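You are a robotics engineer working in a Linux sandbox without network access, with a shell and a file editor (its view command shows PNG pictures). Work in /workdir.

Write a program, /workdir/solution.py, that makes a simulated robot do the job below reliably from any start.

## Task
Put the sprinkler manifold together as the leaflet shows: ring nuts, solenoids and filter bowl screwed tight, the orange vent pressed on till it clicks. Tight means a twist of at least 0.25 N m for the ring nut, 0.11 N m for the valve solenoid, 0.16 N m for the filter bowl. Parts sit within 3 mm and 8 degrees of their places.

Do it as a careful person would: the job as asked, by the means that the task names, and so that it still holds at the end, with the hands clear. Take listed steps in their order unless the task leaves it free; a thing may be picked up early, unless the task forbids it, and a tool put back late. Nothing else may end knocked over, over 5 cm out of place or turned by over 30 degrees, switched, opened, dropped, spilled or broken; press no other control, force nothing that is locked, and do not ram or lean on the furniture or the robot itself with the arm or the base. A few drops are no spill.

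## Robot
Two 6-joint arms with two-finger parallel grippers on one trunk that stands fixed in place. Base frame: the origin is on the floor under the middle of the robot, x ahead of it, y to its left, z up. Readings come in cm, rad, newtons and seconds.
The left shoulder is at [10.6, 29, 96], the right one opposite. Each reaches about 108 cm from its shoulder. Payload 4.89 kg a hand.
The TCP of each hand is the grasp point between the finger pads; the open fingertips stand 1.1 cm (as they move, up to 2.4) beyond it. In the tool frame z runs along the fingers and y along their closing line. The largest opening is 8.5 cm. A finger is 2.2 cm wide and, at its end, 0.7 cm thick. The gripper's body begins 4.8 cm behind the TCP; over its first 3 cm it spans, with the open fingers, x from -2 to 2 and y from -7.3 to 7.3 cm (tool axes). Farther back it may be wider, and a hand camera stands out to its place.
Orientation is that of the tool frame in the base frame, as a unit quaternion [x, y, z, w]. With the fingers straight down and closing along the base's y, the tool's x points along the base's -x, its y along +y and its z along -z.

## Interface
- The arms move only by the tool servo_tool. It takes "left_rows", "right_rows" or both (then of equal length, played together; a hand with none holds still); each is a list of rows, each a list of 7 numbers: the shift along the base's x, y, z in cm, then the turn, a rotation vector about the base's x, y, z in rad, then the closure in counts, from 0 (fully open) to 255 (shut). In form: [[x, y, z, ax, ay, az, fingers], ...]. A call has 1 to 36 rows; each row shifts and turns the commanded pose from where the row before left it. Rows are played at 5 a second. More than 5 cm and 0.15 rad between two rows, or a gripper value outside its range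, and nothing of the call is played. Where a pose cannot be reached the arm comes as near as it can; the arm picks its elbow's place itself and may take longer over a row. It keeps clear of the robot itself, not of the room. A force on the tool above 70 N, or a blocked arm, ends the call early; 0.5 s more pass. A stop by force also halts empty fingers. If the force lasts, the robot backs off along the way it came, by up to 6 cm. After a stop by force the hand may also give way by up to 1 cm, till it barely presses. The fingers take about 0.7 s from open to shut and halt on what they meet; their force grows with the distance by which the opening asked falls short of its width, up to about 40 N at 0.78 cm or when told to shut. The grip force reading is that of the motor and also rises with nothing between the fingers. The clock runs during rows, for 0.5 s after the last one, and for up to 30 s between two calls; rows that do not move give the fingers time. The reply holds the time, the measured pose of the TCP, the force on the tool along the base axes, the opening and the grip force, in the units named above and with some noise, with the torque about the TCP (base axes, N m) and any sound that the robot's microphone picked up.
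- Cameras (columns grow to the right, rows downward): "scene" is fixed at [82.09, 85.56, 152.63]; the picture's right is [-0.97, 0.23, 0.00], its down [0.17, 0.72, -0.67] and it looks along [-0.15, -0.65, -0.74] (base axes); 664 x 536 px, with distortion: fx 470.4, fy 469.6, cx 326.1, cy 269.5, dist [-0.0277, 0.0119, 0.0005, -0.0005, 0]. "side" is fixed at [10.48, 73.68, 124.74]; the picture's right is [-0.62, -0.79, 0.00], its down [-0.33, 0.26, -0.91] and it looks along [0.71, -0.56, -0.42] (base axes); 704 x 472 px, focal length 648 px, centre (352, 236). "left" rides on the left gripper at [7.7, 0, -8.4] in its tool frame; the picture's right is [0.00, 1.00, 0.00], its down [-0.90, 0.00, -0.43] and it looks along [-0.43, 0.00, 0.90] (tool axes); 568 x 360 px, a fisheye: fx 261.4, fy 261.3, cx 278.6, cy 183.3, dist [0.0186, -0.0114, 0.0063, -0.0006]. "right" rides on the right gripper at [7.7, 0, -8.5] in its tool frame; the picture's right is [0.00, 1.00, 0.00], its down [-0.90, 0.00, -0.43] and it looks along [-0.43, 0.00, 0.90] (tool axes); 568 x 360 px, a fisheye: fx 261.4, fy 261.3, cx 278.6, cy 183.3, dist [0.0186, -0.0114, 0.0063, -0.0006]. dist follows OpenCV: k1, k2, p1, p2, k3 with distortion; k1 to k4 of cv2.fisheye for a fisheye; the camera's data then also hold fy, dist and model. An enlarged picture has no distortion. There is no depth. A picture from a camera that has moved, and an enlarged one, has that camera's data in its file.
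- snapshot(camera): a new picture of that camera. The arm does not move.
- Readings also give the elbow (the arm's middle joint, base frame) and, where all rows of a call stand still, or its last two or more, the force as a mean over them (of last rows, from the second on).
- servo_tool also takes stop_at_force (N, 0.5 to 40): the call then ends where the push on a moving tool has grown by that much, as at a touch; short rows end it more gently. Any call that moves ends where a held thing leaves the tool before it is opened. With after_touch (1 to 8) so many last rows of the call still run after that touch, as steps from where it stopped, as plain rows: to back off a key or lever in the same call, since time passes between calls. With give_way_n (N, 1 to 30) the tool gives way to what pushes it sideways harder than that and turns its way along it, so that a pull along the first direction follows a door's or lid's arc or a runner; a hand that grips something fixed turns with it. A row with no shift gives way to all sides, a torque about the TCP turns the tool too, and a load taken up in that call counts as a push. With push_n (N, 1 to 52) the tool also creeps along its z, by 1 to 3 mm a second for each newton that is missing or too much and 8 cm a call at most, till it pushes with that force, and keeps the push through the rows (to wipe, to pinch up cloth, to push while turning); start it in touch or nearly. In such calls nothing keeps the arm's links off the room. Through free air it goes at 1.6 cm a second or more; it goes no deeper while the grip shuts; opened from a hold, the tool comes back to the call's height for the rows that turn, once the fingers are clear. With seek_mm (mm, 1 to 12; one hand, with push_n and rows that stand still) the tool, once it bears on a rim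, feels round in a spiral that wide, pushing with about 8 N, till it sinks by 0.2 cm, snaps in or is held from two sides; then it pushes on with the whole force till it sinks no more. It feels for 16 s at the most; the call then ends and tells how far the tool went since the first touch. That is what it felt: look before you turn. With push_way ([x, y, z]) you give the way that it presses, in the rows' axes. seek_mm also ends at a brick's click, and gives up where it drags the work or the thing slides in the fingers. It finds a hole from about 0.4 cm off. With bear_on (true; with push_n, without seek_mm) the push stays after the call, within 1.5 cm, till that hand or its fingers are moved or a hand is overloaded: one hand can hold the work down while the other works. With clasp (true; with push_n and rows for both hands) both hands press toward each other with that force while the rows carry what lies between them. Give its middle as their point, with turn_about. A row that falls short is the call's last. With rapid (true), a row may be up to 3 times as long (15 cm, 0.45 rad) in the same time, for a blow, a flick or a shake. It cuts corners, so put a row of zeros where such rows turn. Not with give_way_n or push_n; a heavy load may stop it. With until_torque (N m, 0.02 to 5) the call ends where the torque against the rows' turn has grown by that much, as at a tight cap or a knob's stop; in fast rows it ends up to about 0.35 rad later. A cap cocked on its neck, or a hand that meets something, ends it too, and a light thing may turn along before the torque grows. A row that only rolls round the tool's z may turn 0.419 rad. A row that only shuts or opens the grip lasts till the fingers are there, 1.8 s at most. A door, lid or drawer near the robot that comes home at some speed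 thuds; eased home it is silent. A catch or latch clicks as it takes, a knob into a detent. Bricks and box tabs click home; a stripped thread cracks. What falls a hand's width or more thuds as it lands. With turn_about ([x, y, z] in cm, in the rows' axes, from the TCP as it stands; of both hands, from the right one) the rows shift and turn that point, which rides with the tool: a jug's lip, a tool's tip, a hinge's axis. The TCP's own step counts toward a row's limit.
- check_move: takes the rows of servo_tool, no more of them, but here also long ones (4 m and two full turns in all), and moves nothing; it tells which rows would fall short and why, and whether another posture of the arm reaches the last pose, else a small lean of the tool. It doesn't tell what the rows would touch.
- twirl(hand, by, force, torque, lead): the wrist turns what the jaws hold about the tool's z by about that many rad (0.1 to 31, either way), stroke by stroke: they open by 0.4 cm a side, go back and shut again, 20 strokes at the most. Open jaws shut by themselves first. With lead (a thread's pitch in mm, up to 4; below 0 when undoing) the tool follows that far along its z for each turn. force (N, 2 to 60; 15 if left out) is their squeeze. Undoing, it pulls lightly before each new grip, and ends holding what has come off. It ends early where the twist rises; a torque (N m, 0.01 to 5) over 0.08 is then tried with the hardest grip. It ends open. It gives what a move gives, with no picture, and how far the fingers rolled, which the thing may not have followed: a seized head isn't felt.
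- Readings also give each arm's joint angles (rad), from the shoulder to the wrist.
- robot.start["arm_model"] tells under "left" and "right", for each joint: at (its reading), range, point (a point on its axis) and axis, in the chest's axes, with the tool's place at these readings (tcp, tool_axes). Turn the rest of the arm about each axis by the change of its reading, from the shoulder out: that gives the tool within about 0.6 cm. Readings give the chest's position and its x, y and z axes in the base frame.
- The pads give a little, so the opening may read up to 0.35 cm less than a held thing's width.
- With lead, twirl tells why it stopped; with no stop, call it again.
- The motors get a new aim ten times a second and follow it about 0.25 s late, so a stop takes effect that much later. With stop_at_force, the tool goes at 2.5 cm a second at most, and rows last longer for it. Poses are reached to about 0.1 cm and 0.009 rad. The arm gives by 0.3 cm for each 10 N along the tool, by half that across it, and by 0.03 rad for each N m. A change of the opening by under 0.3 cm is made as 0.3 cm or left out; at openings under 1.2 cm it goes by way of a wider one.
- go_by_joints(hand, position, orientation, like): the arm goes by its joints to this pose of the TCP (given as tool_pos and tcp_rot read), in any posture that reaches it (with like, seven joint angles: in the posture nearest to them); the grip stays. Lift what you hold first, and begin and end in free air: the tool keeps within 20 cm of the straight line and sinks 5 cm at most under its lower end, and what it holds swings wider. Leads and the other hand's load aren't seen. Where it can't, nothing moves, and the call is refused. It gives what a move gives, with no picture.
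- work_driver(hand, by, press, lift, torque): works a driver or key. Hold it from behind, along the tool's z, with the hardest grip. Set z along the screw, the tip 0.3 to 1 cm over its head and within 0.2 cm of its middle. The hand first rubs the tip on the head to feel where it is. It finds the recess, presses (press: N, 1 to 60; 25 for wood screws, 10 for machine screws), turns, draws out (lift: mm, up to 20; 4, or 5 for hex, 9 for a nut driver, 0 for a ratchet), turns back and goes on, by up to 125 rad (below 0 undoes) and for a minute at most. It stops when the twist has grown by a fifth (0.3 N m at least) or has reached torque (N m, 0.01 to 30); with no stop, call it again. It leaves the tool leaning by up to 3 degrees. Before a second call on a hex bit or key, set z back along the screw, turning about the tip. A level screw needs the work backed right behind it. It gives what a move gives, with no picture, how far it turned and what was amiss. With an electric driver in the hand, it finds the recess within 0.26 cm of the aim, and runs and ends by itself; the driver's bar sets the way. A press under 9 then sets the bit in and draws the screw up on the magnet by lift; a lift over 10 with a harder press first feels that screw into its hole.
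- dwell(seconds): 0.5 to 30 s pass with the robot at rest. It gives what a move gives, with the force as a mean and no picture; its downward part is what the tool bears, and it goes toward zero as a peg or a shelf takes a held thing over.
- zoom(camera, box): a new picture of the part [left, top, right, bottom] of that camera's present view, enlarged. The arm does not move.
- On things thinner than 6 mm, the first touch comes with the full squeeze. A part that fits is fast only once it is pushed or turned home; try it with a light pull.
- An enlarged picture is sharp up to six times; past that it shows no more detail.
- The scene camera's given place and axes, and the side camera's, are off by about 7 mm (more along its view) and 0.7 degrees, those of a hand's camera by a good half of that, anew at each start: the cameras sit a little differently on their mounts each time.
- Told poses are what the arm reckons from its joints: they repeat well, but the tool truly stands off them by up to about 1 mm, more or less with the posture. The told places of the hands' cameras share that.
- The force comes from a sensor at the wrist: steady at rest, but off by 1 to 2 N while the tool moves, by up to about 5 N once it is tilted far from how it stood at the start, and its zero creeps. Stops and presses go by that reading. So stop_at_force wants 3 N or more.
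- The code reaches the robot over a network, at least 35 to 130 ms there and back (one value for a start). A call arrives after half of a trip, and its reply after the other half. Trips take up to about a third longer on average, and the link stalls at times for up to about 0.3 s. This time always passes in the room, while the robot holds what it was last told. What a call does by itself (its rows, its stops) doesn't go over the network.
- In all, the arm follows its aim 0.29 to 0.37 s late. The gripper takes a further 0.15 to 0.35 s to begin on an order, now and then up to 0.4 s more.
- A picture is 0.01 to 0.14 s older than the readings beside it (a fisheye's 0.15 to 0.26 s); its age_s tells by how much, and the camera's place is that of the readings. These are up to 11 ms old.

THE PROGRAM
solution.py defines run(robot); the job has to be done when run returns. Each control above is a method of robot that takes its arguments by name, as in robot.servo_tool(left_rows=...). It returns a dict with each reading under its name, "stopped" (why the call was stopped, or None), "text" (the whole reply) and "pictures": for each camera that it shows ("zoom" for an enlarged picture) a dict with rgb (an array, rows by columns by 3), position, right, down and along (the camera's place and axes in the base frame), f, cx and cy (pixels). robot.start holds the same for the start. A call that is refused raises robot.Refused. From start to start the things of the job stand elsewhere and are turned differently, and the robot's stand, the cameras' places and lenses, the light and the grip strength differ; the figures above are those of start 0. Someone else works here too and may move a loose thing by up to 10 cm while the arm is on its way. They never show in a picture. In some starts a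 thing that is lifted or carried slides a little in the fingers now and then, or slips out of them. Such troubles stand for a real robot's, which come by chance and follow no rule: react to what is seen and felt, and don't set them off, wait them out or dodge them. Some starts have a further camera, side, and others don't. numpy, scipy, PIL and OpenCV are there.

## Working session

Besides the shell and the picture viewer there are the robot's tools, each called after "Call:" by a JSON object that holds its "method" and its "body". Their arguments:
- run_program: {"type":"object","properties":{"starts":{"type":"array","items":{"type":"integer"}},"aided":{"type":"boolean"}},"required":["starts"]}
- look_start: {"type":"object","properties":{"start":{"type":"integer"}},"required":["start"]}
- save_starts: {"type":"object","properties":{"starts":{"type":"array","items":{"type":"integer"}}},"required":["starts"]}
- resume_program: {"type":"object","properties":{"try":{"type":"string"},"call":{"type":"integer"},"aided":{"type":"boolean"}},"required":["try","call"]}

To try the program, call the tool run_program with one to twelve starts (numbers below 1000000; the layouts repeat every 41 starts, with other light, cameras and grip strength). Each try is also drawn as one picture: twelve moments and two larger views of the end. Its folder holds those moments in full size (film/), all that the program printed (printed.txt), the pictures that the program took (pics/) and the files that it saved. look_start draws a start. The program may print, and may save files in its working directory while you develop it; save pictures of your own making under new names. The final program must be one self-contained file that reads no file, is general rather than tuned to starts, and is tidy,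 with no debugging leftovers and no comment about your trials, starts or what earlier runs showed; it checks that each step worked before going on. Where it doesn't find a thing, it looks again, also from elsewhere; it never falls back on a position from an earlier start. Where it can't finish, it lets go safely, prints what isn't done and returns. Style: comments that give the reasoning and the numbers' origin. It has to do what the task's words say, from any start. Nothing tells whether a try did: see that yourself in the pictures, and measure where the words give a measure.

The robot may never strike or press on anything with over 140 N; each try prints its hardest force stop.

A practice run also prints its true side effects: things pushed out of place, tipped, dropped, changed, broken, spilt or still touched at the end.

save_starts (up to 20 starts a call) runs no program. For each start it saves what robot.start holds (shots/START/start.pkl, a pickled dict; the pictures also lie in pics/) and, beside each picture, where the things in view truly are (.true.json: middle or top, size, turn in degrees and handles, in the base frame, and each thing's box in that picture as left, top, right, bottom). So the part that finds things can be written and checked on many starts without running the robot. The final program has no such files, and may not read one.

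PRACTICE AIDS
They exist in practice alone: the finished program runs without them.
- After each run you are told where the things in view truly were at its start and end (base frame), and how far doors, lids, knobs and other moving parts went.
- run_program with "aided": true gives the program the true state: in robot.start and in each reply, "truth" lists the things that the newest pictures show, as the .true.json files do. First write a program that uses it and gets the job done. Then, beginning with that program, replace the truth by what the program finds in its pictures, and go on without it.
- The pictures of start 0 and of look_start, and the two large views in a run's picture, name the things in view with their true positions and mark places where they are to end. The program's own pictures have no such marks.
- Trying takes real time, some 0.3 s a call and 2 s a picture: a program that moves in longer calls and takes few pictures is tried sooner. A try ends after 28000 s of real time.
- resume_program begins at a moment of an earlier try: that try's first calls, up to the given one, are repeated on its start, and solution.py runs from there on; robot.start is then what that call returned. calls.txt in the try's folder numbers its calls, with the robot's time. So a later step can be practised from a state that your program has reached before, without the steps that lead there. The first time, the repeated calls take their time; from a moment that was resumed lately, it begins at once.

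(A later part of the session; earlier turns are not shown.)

View /workdir/tmp/m.png

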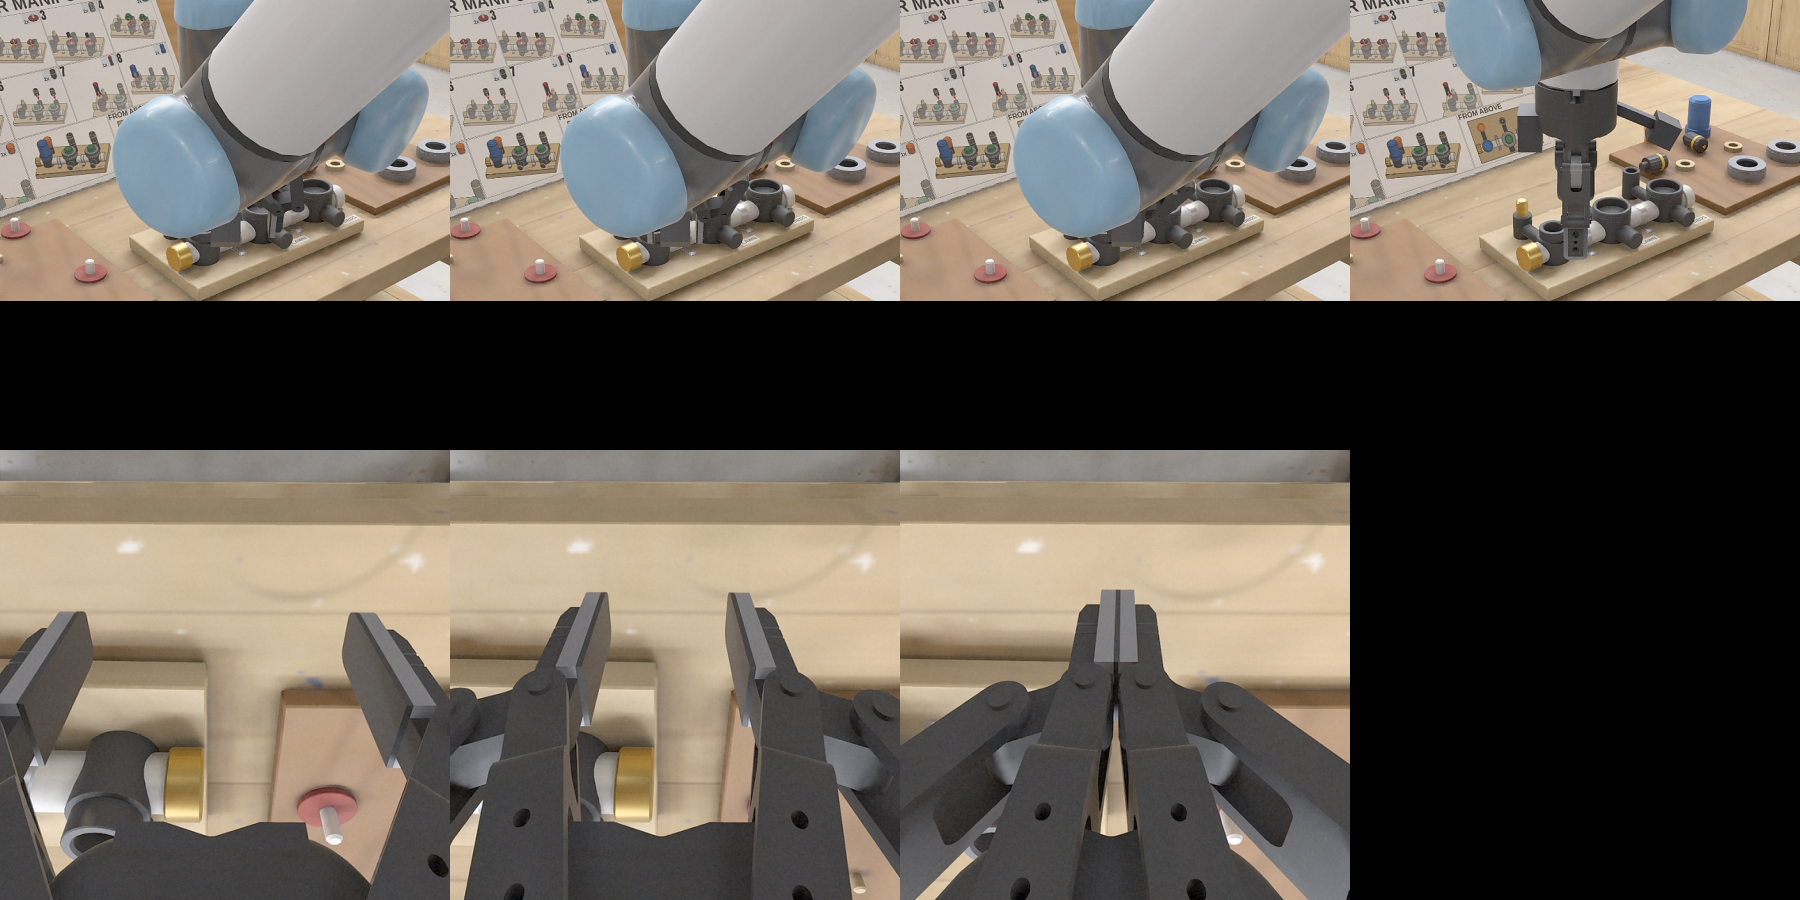

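```bash
cd /workdir && ls && wc -l dev/*.py && cat dev/xlib.py
```

```text
dev
mont.py
pics
runs
shots
show_truth.py
solution.py
start0
tmp
   65 dev/calib.py
    7 dev/data.py
   38 dev/fitman.py
   21 dev/fitman2.py
   16 dev/fitman3.py
   42 dev/fitparts.py
  103 dev/geo.py
   18 dev/x1.py
   36 dev/x2.py
   32 dev/x3.py
   93 dev/xlib.py
  471 total
import numpy as np, time, cv2, pickle
from scipy.spatial.transform import Rotation as R
UP=np.array([0,0,1.0])
DOWN=np.diag([-1.0,1.0,-1.0])
def rot(v): return cv2.Rodrigues(np.asarray(v,float))[0]
def rotvec(M): return R.from_matrix(M).as_rotvec()
def unit(v): v=np.asarray(v,float); return v/np.linalg.norm(v)
def ori(yaw,pitch=0.0,roll=0.0):
    "yaw about base z from the default; pitch>0 lifts the camera side"
    return rot([0,0,yaw])@DOWN@rot([0,pitch,0])@rot([roll,0,0])
class Hand:
    def __init__(s,robot,side):
        s.r=robot; s.side=side; s.last=robot.start; s.g=0; s.k=[0,1,3,4,5,6]
        m=robot.start['arm_model'][side]
        c=np.array(robot.start['chest position'])
        s.q0=np.array(m['at'])[s.k]; s.P=np.array(m['point'])[s.k]+c; s.A=np.array([unit(a) for a in np.array(m['axis'])[s.k]])
        s.rng=np.array(m['range'])[s.k]; s.tcp0=np.array(m['tcp'])+c; s.R0=np.array(m['tool_axes']).T
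        s.log=[]
        s.cmd=(s.pos,s.rot)
    @property
    def pos(s): return np.array(s.last[s.side+'_tool_pos'])
    @property
    def rot(s): return R.from_quat(s.last[s.side+'_tcp_rot']).as_matrix()
    @property
    def q(s): return np.array(s.last[s.side+'_joint angles'])[s.k]
    @property
    def gap(s): return s.last[s.side+'_finger_gap']
    @property
    def force(s): return np.array(s.last[s.side+'_ft_force'])
    def fk(s,q):
        M=np.eye(3);t=np.zeros(3);P=[];A=[]
        for p,a,d in zip(s.P,s.A,q-s.q0):
            P.append(M@p+t);A.append(M@a)
            E=rot(a*d); t=t+M@(p-E@p); M=M@E
        return M@s.tcp0+t,M@s.R0,np.array(P),np.array(A)
    def ik(s,p,M,q=None):
        q=(s.q if q is None else q).copy()
        for _ in range(60):
            p1,M1,P,A=s.fk(q)
            e=np.r_[(p-p1)/30,rotvec(M@M1.T)]
            if np.abs(e).max()<1e-4: break
            J=np.r_[np.cross(A,p1-P).T/30,A.T]
            d=np.linalg.solve(J.T@J+1e-4*np.eye(6),J.T@e)
            q+=d*min(1,0.4/np.abs(d).max())
        else: return None
        q[5]=(q[5]+np.pi)%(2*np.pi)-np.pi
        if (q<s.rng[:,0]+0.02).any() or (q>s.rng[:,1]-0.02).any(): return None
        return q
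    def call(s,name,**kw):
        s.last=getattr(s.r,name)(**kw); return s.last
    def rows(s,rows,**kw):
        for i in range(0,len(rows),36):
            s.call('servo_tool',**{s.side+'_rows':[[float(x) for x in r] for r in rows[i:i+36]]},**kw)
            if s.last['stopped']: break
        return s.last['stopped']
    def move(s,p,M=None,step=4.5,tail=0,say=True,**kw):
        p=np.array(p,float); p0,M0=s.pos,s.rot
        if M is None: M=M0
        q0=s.q; q1=s.ik(p,M)
        if q1 is None: print('UNREACHABLE',p); return 'unreachable'
        big=np.abs(q1-q0)[3:].max()>0.3
        n=int(max(1,np.ceil(np.linalg.norm(p-p0)/step)))
        while True:
            Ms=[M0]+[s.fk(q0+(q1-q0)*i/n)[1] if big else rot(rotvec(M@M0.T)*i/n)@M0 for i in range(1,n)]+[M]
            W=[rotvec(b@a.T) for a,b in zip(Ms,Ms[1:])]
            if max(np.linalg.norm(w) for w in W)<0.148: break
            n+=1
        rows=[list((p-p0)/n)+list(w)+[s.g] for w in W]+[[0]*6+[s.g]]*tail
        st=s.rows(rows,**kw)
        if say: print('move',s.side,n,'err',np.round(s.pos-p,2),np.round(rotvec(s.rot@M.T),3),'pos',s.pos,'F',s.force,st,s.last['time'])
        return st
    def grip(s,g,n=1,**kw):
        s.g=g; st=s.rows([[0]*6+[g]]*n,**kw)
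        print('grip',g,'gap',s.gap,'gf',s.last[s.side+'_grasp_force'],'pos',s.pos,'F',s.force,st,s.last['time'])
    def campose(s):
        M=s.rot@np.array([[0,-0.9026,-0.4305],[1,0,0],[0,-0.4305,0.9026]]); return s.pos+s.rot@[7.7,0,-8.45],M
    def look(s,X,rad,tag=''):
        c,M=s.campose(); v=M.T@(np.array(X)-c); d=np.linalg.norm(v)
        th=np.arccos(v[2]/d); u=v[:2]/max(1e-9,np.linalg.norm(v[:2]))*th*261.4+[278.6,183.3]
        h=261.4*np.arctan(rad/d)
        box=[max(0,u[0]-h),max(0,u[1]-h),min(568,u[0]+h),min(360,u[1]+h)]
        return s.zoom(box,tag)
    def zoom(s,box,tag=''):
        r=s.r.zoom(camera=s.side,box=[int(round(b)) for b in box]); pic=r['pictures']['zoom']
        s.log.append(dict(pic=pic,tag=tag,pos=s.pos,rot=s.rot,q=s.q,gap=s.gap,side=s.side,truth=r.get('truth')))
        return pic
    def view(s,X,dist,yaw,pitch=0.0,roll=0.0,off=0.2,**kw):
        "puts X at dist from the camera, off rad above the picture's middle"
        M=ori(yaw,pitch,roll); a=0.4450-off
        ray=M@[-np.sin(a),0,np.cos(a)]
        return s.move(np.array(X)-ray*dist-M@[7.7,0,-8.45],M,**kw)
def find(robot,name):
    return [t for t in robot.start['truth'] if t['name']==name]
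```

View /workdir/start0/pics/000_scene.png

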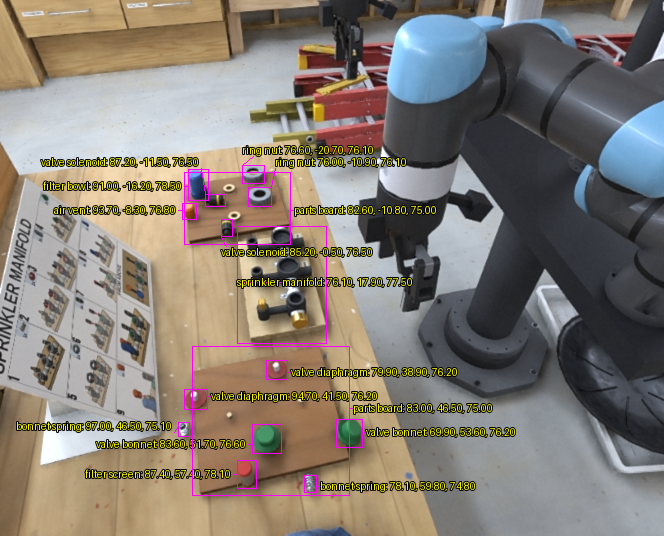

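```bash
cd /workdir && cat dev/geo.py dev/fitman2.py dev/calib.py dev/data.py && cat show_truth.py && python3 show_truth.py 0 3
```

```text
import numpy as np, cv2
from scipy.optimize import least_squares
from calib import V, rot
def unit(v): v=np.asarray(v,float); return v/np.linalg.norm(v,axis=-1,keepdims=True)
def frame(a):
    a=unit(a); x=unit(np.cross([0.3,0.9,0.1],a)); return np.array([x,np.cross(a,x),a]).T
class Lathe:
    "profile runs counter-clockwise in (r,z): bottom, outside, top, inside"
    def __init__(s,prof,at=(0,0,0),axis=(0,0,1),skip=()):
        s.P=np.array(prof,float); s.o=np.array(at,float); s.F=frame(axis); s.skip=skip
    def inside(s,X,m=0.03):
        L=(X-s.o)@s.F; r=np.hypot(L[...,0],L[...,1]); z=L[...,2]
        out=np.zeros(r.shape,bool); sel=(r<s.P[:,0].max())&(z>s.P[:,1].min())&(z<s.P[:,1].max())
        if sel.any():
            lo=s.P[:,1].min()-0.1; poly=np.r_[s.P,s.P[::-1]*[-1,1]]
            im=np.zeros((int((np.ptp(s.P[:,1])+0.2)*100)+2,int(s.P[:,0].max()*100)+12),np.uint8)
            cv2.fillPoly(im,[np.round((s.P-[0,lo])*100).astype(np.int32)],1)
            im=cv2.erode(im,cv2.getStructuringElement(cv2.MORPH_ELLIPSE,(5,5)))
            out[sel]=im[((z[sel]-lo)*100+.5).astype(int),(r[sel]*100+.5).astype(int)]>0
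        return out
    def samples(s,c,step=0.2):
        "returns list of (i,j,t,ang,kind)"
        cl=(c-s.o)@s.F; out=[]; n=len(s.P); rho=np.hypot(*cl[:2]); az=np.arctan2(cl[1],cl[0])
        for i in range(n):
            r,z=s.P[i]; j=(i+1)%n; r2,z2=s.P[j]
            if r>0.05 and i not in s.skip:
                for a in np.linspace(0,2*np.pi,max(12,int(2*np.pi*r/step)),endpoint=False): out.append((i,i,0,a,0))
            if z2-z>0.15 and min(r,r2)>0.05:
                k=(r2-r)/(z2-z); cs=(r+k*(cl[2]-z))/rho
                if abs(cs)<1:
                    m=max(1,int((z2-z)/step))
                    for t in (np.arange(m)+.5)/m:
                        for sg in (-1,1): out.append((i,j,t,az+sg*np.arccos(cs),1))
        return np.array(out)
    def points(s,S):
        i,j=S[:,0].astype(int),S[:,1].astype(int); t=S[:,2:3]; a=S[:,3]
        p=s.P[i]*(1-t)+s.P[j]*t; d=s.P[j]-s.P[i]; cs,sn=np.cos(a),np.sin(a)
        X=np.c_[p[:,0]*cs,p[:,0]*sn,p[:,1]]
        T=np.where(S[:,4:]>0,np.c_[d[:,0]*cs,d[:,0]*sn,d[:,1]],np.c_[-sn,cs,0*a])
        return X@s.F.T+s.o,unit(T@s.F.T)
class Box:
    def __init__(s,lo,hi): s.lo=np.array(lo,float);s.hi=np.array(hi,float)
    def inside(s,X): return ((X>s.lo+.03)&(X<s.hi-.03)).all(-1)
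    def samples(s,c,step=0.2): return np.array([(k,t,b) for k in range(4) for b in (1,) for t in np.linspace(.03,.97,30)])
    def points(s,S):
        C=np.array([[s.lo[0],s.lo[1]],[s.hi[0],s.lo[1]],[s.hi[0],s.hi[1]],[s.lo[0],s.hi[1]]]);k=S[:,0].astype(int)
        d=C[(k+1)%4]-C[k]; return np.c_[C[k]+d*S[:,1:2],np.where(S[:,2]>0,s.hi[2],s.lo[2])],unit(np.c_[d,0*k])
STEPS=np.r_[0.06,0.1,0.15,np.arange(0.22,2,0.1),np.arange(2,8,0.25)]
def visible(solids,X,c):
    Q=X[:,None]+unit(c-X)[:,None]*STEPS[:,None]
    v=np.ones(len(X),bool)
    for s in solids: v&=~s.inside(Q).any(1)
    return v
GAM=[2.2]
def search(v,u,n,L):
    if not hasattr(v,'img'): v.img=cv2.GaussianBlur((v.rgb.astype(np.float32)/255)**GAM[0],(0,0),0.8)
    t=np.c_[-n[:,1],n[:,0]]; k=np.arange(-L-1,L+1.1,0.5)
    g=u[:,None,None]+n[:,None,None]*k[:,None,None]+t[:,None,None]*np.array([-3,-1.5,0,1.5,3])[:,None]
    g=g.astype(np.float32).reshape(len(u),-1,2)
    pr=cv2.remap(v.img,g[...,0],g[...,1],cv2.INTER_LINEAR,borderMode=cv2.BORDER_REPLICATE).reshape(len(u),len(k),5,3).mean(2)
    d=np.linalg.norm(pr[:,2:]-pr[:,:-2],axis=-1)/(pr.mean((1,2))[:,None]+0.01)**0.75*2/GAM[0]*1.6; k=k[1:-1]
    pk=np.zeros_like(d); pk[:,1:-1]=np.where((d[:,1:-1]>=d[:,2:])&(d[:,1:-1]>d[:,:-2]),d[:,1:-1],0)
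    b=np.argmax(np.sqrt(pk)*np.exp(-0.5*(k/(0.7*L))**2),1).clip(1,len(k)-2); I=np.arange(len(u))
    den=d[I,b-1]-2*d[I,b]+d[I,b+1]
    return k[b]+0.25*(d[I,b-1]-d[I,b+1])/np.minimum(den,-1e-6),pk[I,b]
def fit(build,x0,views,ranges=(0.4,0.25,0.15,0.08),prior=None,step=0.2,draw=None,thr=0.04):
    """build(x)-> (solids, [(origin,Rot,campos,camM) per view])"""
    x=np.array(x0,float)
    for rg in ranges:
        sol,poses=build(x); M=[]
        for v,(o,F,cp,cM),so in zip(views,poses,sol if isinstance(sol[0],list) else [sol]*len(views)):
            c=(cp-o)@F; v.p,v.M=cp,cM; m=[]
            for si,s in enumerate(so):
                S=s.samples(c,step); X,T=s.points(S); ok=visible(so,X,c); W=X@F.T+o
                u=v.px(W); ok&=(u>5).all(1)&(u<np.array(v.rgb.shape[1::-1])-6).all(1)
                if ok.sum()==0: continue
                S,W,u,T=S[ok],W[ok],u[ok],T[ok]
                t=unit(v.px(W+0.01*T@F.T)-u); n=np.c_[t[:,1],-t[:,0]]
                sc=v.f/((W-cp)@cM[:,2]).mean(); k,st=search(v,u,n,max(2.5,rg*sc))
                m.append((si,S,u+n*k[:,None],n,np.minimum(1,st/0.12)*(st>thr),sc))
            M.append(m)
        def res(x):
            sol,poses=build(x); out=[]
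            for v,(o,F,cp,cM),m,so in zip(views,poses,M,sol if isinstance(sol[0],list) else [sol]*len(views)):
                v.p,v.M=cp,cM
                for si,S,e,n,w,sc in m: out.append(((v.px(so[si].points(S)[0]@F.T+o)-e)*n).sum(1)/sc)
            return np.concatenate(out)
        w0=np.concatenate([a[4] for m in M for a in m])
        for it in range(3):
            r=res(x); J=np.array([(res(x+1e-4*e)-r)/1e-4 for e in np.eye(len(x))]).T
            w=w0/(1+(r/(rg/(2+2*it)))**2)**2/0.03**2
            P=np.zeros(len(x))+1e-3 if prior is None else 1/np.array(prior)**2
            x=x-np.linalg.solve(J.T@(J*w[:,None])+np.diag(P),J.T@(w*r)+P*(x-x0))
    r=res(x); q=(w0*(np.abs(r)<0.03)).sum()/len(w0)
    if draw is not None:
        sol,poses=build(x)
        for v,(o,F,cp,cM),m,so in zip(views,poses,M,sol if isinstance(sol[0],list) else [sol]*len(views)):
            im=v.rgb[...,::-1].copy(); im=(255*(im/255.)**0.6).astype(np.uint8)
            for si,S,e,n,w,sc in m:
                u=v.px(so[si].points(S)[0]@F.T+o)
                for a,b,ww,nn in zip(u,e,w,n): cv2.circle(im,tuple(np.round(a*16).astype(int)),12,(0,255,0) if ww>0 and abs((a-b)@nn)/sc<0.025 else (255,0,255),-1,cv2.LINE_AA,4)
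            draw.append(im)
    return x,q,np.median(np.abs(r[w0>0.5]))
from fitman import *
import geo
G.update(dict(bx=13.5,by=7.5,bz=1.8,xf=-9,xa=0,xb=9,yp=-2.4,ys=4.2,yn=4.2,vr=2.4,vz=6.0,vi=2.0,vf=4.9,fr=2.0,fs=4.8,fn=1.7,fz=6.0,fi=1.15,pr=1.2,pz=5.8,pi=0.75,qr=1.2,qz=4.8,nr=0.75,nz=6.8,tr=1.3,tz=3.2,orr=1.1,oy=-7.1,ar=0.8,cr=1.6,c0=12.0,c1=13.4,dr=1.6,d0=-11.7,d1=-13.3))
if __name__=='__main__':
  out=[]; geo.GAM[0]=float(sys.argv[1])
  for s in map(int,sys.argv[2:]):
    d=load(s,'007'); t=d['start']['truth'][0]
    es=[e for e in d['log'] if e['tag']=='cal' and e['side']=='left']; vs=[V(e['pic']) for e in es]; n=len(vs)
    sol=man(G); x0=np.r_[t['centre'][:2],74,np.radians(t['yaw']),np.zeros(6)]
    K=[k for k in G if k not in('xf','xa','yp','bx','vz')]
    def build(x):
        Y=x[10:10+6*n].reshape(-1,6) if len(x)>10 else np.zeros((n,6))
        g=dict(G); g.update(zip(K,x[10+6*n:]))
        return (man(g) if len(x)>10+6*n else sol),[(x[:3],rot([0,0,x[3]]),v.p0+v.M0@x[4:7]+y[:3],rot(y[3:])@v.M0@rot(x[7:10])) for v,y in zip(vs,Y)]
    pr=[1,1,1,.1,.5,.5,.5,.01,.01,.01]
    x,q,m=fit(build,x0,vs,(1.0,0.8,0.6,0.4,0.3,0.2,0.15),pr,step=0.3); print(s,x-x0,q,m)
    pr+=([.03]*3+[.001]*3)*n
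    x,q,m=fit(build,np.r_[x,np.zeros(6*n)],vs,(0.3,0.2,0.15,0.1),pr,step=0.3); print(s,x[:10]-x0,q,m)
    x,q,m=fit(build,np.r_[x,[G[k] for k in K]],vs,(0.15,0.1,0.07),pr+[0.2]*len(K),step=0.25); print(s,x[:10]-x0,q,m)
    print(x[10:10+6*n].reshape(-1,6)*[1,1,1,1e3,1e3,1e3]); out.append(x[10+6*n:])
  out=np.array(out); print({k:(round(float(a),2),round(float(b),2)) for k,a,b in zip(K,np.median(out,0),out.std(0))})
import pickle,cv2,numpy as np,sys
from scipy.optimize import least_squares
from scipy.spatial.transform import Rotation as R
np.set_printoptions(precision=3,suppress=True,linewidth=200)
def rot(v): return cv2.Rodrigues(np.asarray(v,float))[0]
class V:
    def __init__(s,pic,fix=np.zeros(6)):
        s.rgb=pic['rgb'];s.f=pic['f'];s.c=np.array([pic['cx'],pic['cy']])
        s.M0=np.array([pic['right'],pic['down'],pic['along']]).T; u,_,vt=np.linalg.svd(s.M0); s.M0=u@vt
        s.p0=np.array(pic['position']); s.set(fix)
    def set(s,fix):
        s.p=s.p0+s.M0@fix[:3]; s.M=s.M0@rot(fix[3:6]); return s
    def px(s,X):
        v=(X-s.p)@s.M; return v[...,:2]/v[...,2:]*s.f+s.c-0.5
    def ray(s,u):
        u=(np.asarray(u,float)+0.5-s.c)/s.f
        return np.concatenate([u,np.ones_like(u[...,:1])],-1)@s.M.T
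    def hit(s,u,z):
        d=s.ray(u); return s.p+d*((z-s.p[2])/d[...,2:])
def ortho(v,C,z,half=24,res=0.06):
    g=np.arange(-half,half,res); X=np.stack([*np.meshgrid(g+C[0],g+C[1]),np.full((len(g),len(g)),z)],-1)
    u=v.px(X).astype(np.float32)
    im=cv2.remap(v.rgb,u[...,0],u[...,1],cv2.INTER_LINEAR,borderMode=cv2.BORDER_REPLICATE)
    ok=(u>4).all(-1)&(u[...,0]<v.rgb.shape[1]-5)&(u[...,1]<v.rgb.shape[0]-5)&(((X-v.p)@v.M)[...,2]>1)&(np.linalg.norm(X-v.p,axis=-1)<48)
    return im,ok,X
def calibrate(pics,C,z=74.0,verbose=True):
    views=[V(p) for p in pics]; x=np.r_[np.zeros(6),z]
    for it in range(2):
        O=[]
        for v in views:
            im,ok,X=ortho(v.set(x),C,x[6])
            g=np.log(im[...,2].astype(np.float32)+im[...,1]+20)
            g=cv2.GaussianBlur(g,(0,0),1.2)-cv2.GaussianBlur(g,(0,0),8)
            ok&=im.max(-1)>70
            O.append((g,cv2.erode(ok.astype(np.uint8),np.ones((41,41)))))
        pairs=[];W=16;S=22 if it==0 else 6
        for i in range(len(views)):
            for j in range(i+1,len(views)):
                m=O[i][1]&O[j][1]; m[:40]=0;m[-40:]=0;m[:,:40]=0;m[:,-40:]=0
                P=cv2.goodFeaturesToTrack(np.clip(O[i][0],-0.12,0.12),150,0.02,14,mask=m,blockSize=15)
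                a=[];b=[]
                for px,py in (P[:,0].astype(int) if P is not None else []):
                    r=cv2.matchTemplate(O[j][0][py-W-S:py+W+S+1,px-W-S:px+W+S+1],O[i][0][py-W:py+W+1,px-W:px+W+1],cv2.TM_CCOEFF_NORMED)
                    _,s,_,(u,w)=cv2.minMaxLoc(r)
                    if s<0.85 or min(u,w)==0 or max(u,w)==2*S: continue
                    Hs=np.array([[r[w,u+1]-2*s+r[w,u-1],0],[0,r[w+1,u]-2*s+r[w-1,u]]]); Hs[0,1]=Hs[1,0]=(r[w+1,u+1]+r[w-1,u-1]-r[w+1,u-1]-r[w-1,u+1])/4
                    if np.linalg.eigvalsh(Hs).max()>-0.008: continue
                    d=np.array([u-S,w-S])-np.linalg.solve(Hs,[(r[w,u+1]-r[w,u-1])/2,(r[w+1,u]-r[w-1,u])/2])
                    a.append(views[i].px(X[py,px])); b.append(views[j].px(X[py,px]+np.r_[d*0.06,0]))
                if a: pairs.append((i,j,np.array(a),np.array(b)))
        def res(x):
            for v in views: v.set(x)
            return np.concatenate([(views[i].hit(a,x[6])-views[j].hit(b,x[6]))[:,:2].ravel() for i,j,a,b in pairs])
        for sc in (0.2,0.05,0.02):
            x=least_squares(res,x,loss='cauchy',f_scale=sc,x_scale=[1,1,1,.03,.03,.03,1]).x
        r=res(x)
        if verbose: print(it,len(r)//2,x[:3],x[3:6]*1000,x[6].round(3),'med',np.median(np.abs(r)).round(4),'inl',(np.abs(r)<0.06).mean().round(2))
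    return x
if __name__=='__main__':
    for s in range(3):
        d=pickle.load(open(f'runs/005_start{s}/log.pkl','rb'))
        C=d['start']['truth'][0]['centre']
        pics=[e['pic'] for e in d['log'] if e['tag']=='cal' and e['side']=='left'][:8]
        x=calibrate(pics,C); np.save(f'tmp/cal{s}.npy',x)
        calibrate([pics[i] for i in (1,4,6)],C); calibrate([pics[i] for i in (0,2,5)],C)
import pickle,glob,numpy as np
STARTS=[0,2,4,7,8,11,12,18,20,22,24,26]
def load(s,run='006'): return pickle.load(open(f'/workdir/runs/{run}_start{s}/log.pkl','rb'))
def parts(d):
    for i,t in enumerate(d['start']['truth']):
        es=[e for e in d['log'] if e['tag']==f'part{i}']
        if es: yield t,es
import json,glob,sys,pickle
for s in range(int(sys.argv[1]),int(sys.argv[2])):
    T={}
    for f in glob.glob(f'shots/{s}/pics/*.true.json'):
        for t in json.load(open(f))['things']:
            if 'size' not in t: print('  ODD',t); continue
            T[(t['name'],tuple(t['centre']))]=t
    st=pickle.load(open(f'shots/{s}/start.pkl','rb'))
    print('---',s,list(st['pictures']),st['left_tool_pos'],st['right_tool_pos'], st['pictures']['scene']['position'])
    o=[]
    for k in sorted(T):
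        t=T[k]; o.append(f"{t['name'].split()[-1][:5]} {t['centre'][0]:.0f},{t['centre'][1]:.0f},{t['centre'][2]}" + (f" y{t['yaw']:.0f}" if t['tilt'] or 'manif' in t['name'] else '') + (f" T{t['tilt']}" if t['tilt'] else ''))
    print('   ',' | '.join(o))
--- 0 ['scene', 'right', 'left', 'side'] [63.63, 48.04, 107.42] [55.39, -8.21, 109.03] [ 82.09  85.56 152.63]
    vent 94,-8,76.8 | sprin 78,60,74.8 y179 T90 | sprin 97,46,75.1 | bowl 91,-16,78.5 | scree 87,57,78.1 | board 83,-11,75.0 | board 83,46,75.0 | nut 76,-11,76.1 | nut 77,-21,76.1 | manif 76,18,77.5 y-91 | bonne 70,54,76.2 y18 T32 | bonne 84,52,76.6 | diaph 80,39,76.2 | diaph 95,42,76.2 | solen 85,-0,76.5 y85 T90 | solen 87,-12,76.5 y1 T90
--- 1 ['scene', 'right', 'left', 'side'] [59.44, 36.33, 106.81] [55.54, -7.46, 102.46] [ 46.25  84.6  147.56]
    vent 95,-7,76.8 | sprin 71,59,75.1 | sprin 90,36,76.3 | bowl 92,-16,77.2 y154 T94 | scree 90,49,78.1 | board 83,-9,75.0 | board 83,46,75.0 | nut 72,-12,76.1 | nut 78,-2,76.1 | manif 81,22,77.5 y-165 | bonne 77,42,76.6 | bonne 87,57,76.6 | diaph 84,40,76.2 | diaph 97,42,75.7 y56 T26 | solen 81,-18,76.5 y-147 T90 | solen 84,-10,76.5 y58 T90
--- 2 ['scene', 'right', 'left', 'side'] [55.03, 38.0, 105.62] [55.73, -5.96, 105.61] [ 54.94  87.67 150.9 ]
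    vent 93,-7,76.8 | sprin 81,50,76.3 | sprin 95,41,76.3 | bowl 95,-15,77.2 y96 T94 | scree 83,57,78.1 | board 83,46,75.0 | board 84,-10,75.0 | nut 75,1,75.8 y-28 T18 | nut 75,-22,75.8 y81 T19 | manif 78,19,77.5 y-18 | bonne 73,52,76.6 | bonne 95,59,76.0 y170 T23 | diaph 77,39,76.2 | diaph 90,36,76.2 | solen 77,-6,76.5 y-64 T90 | solen 86,5,75.3 y-118 T90
```

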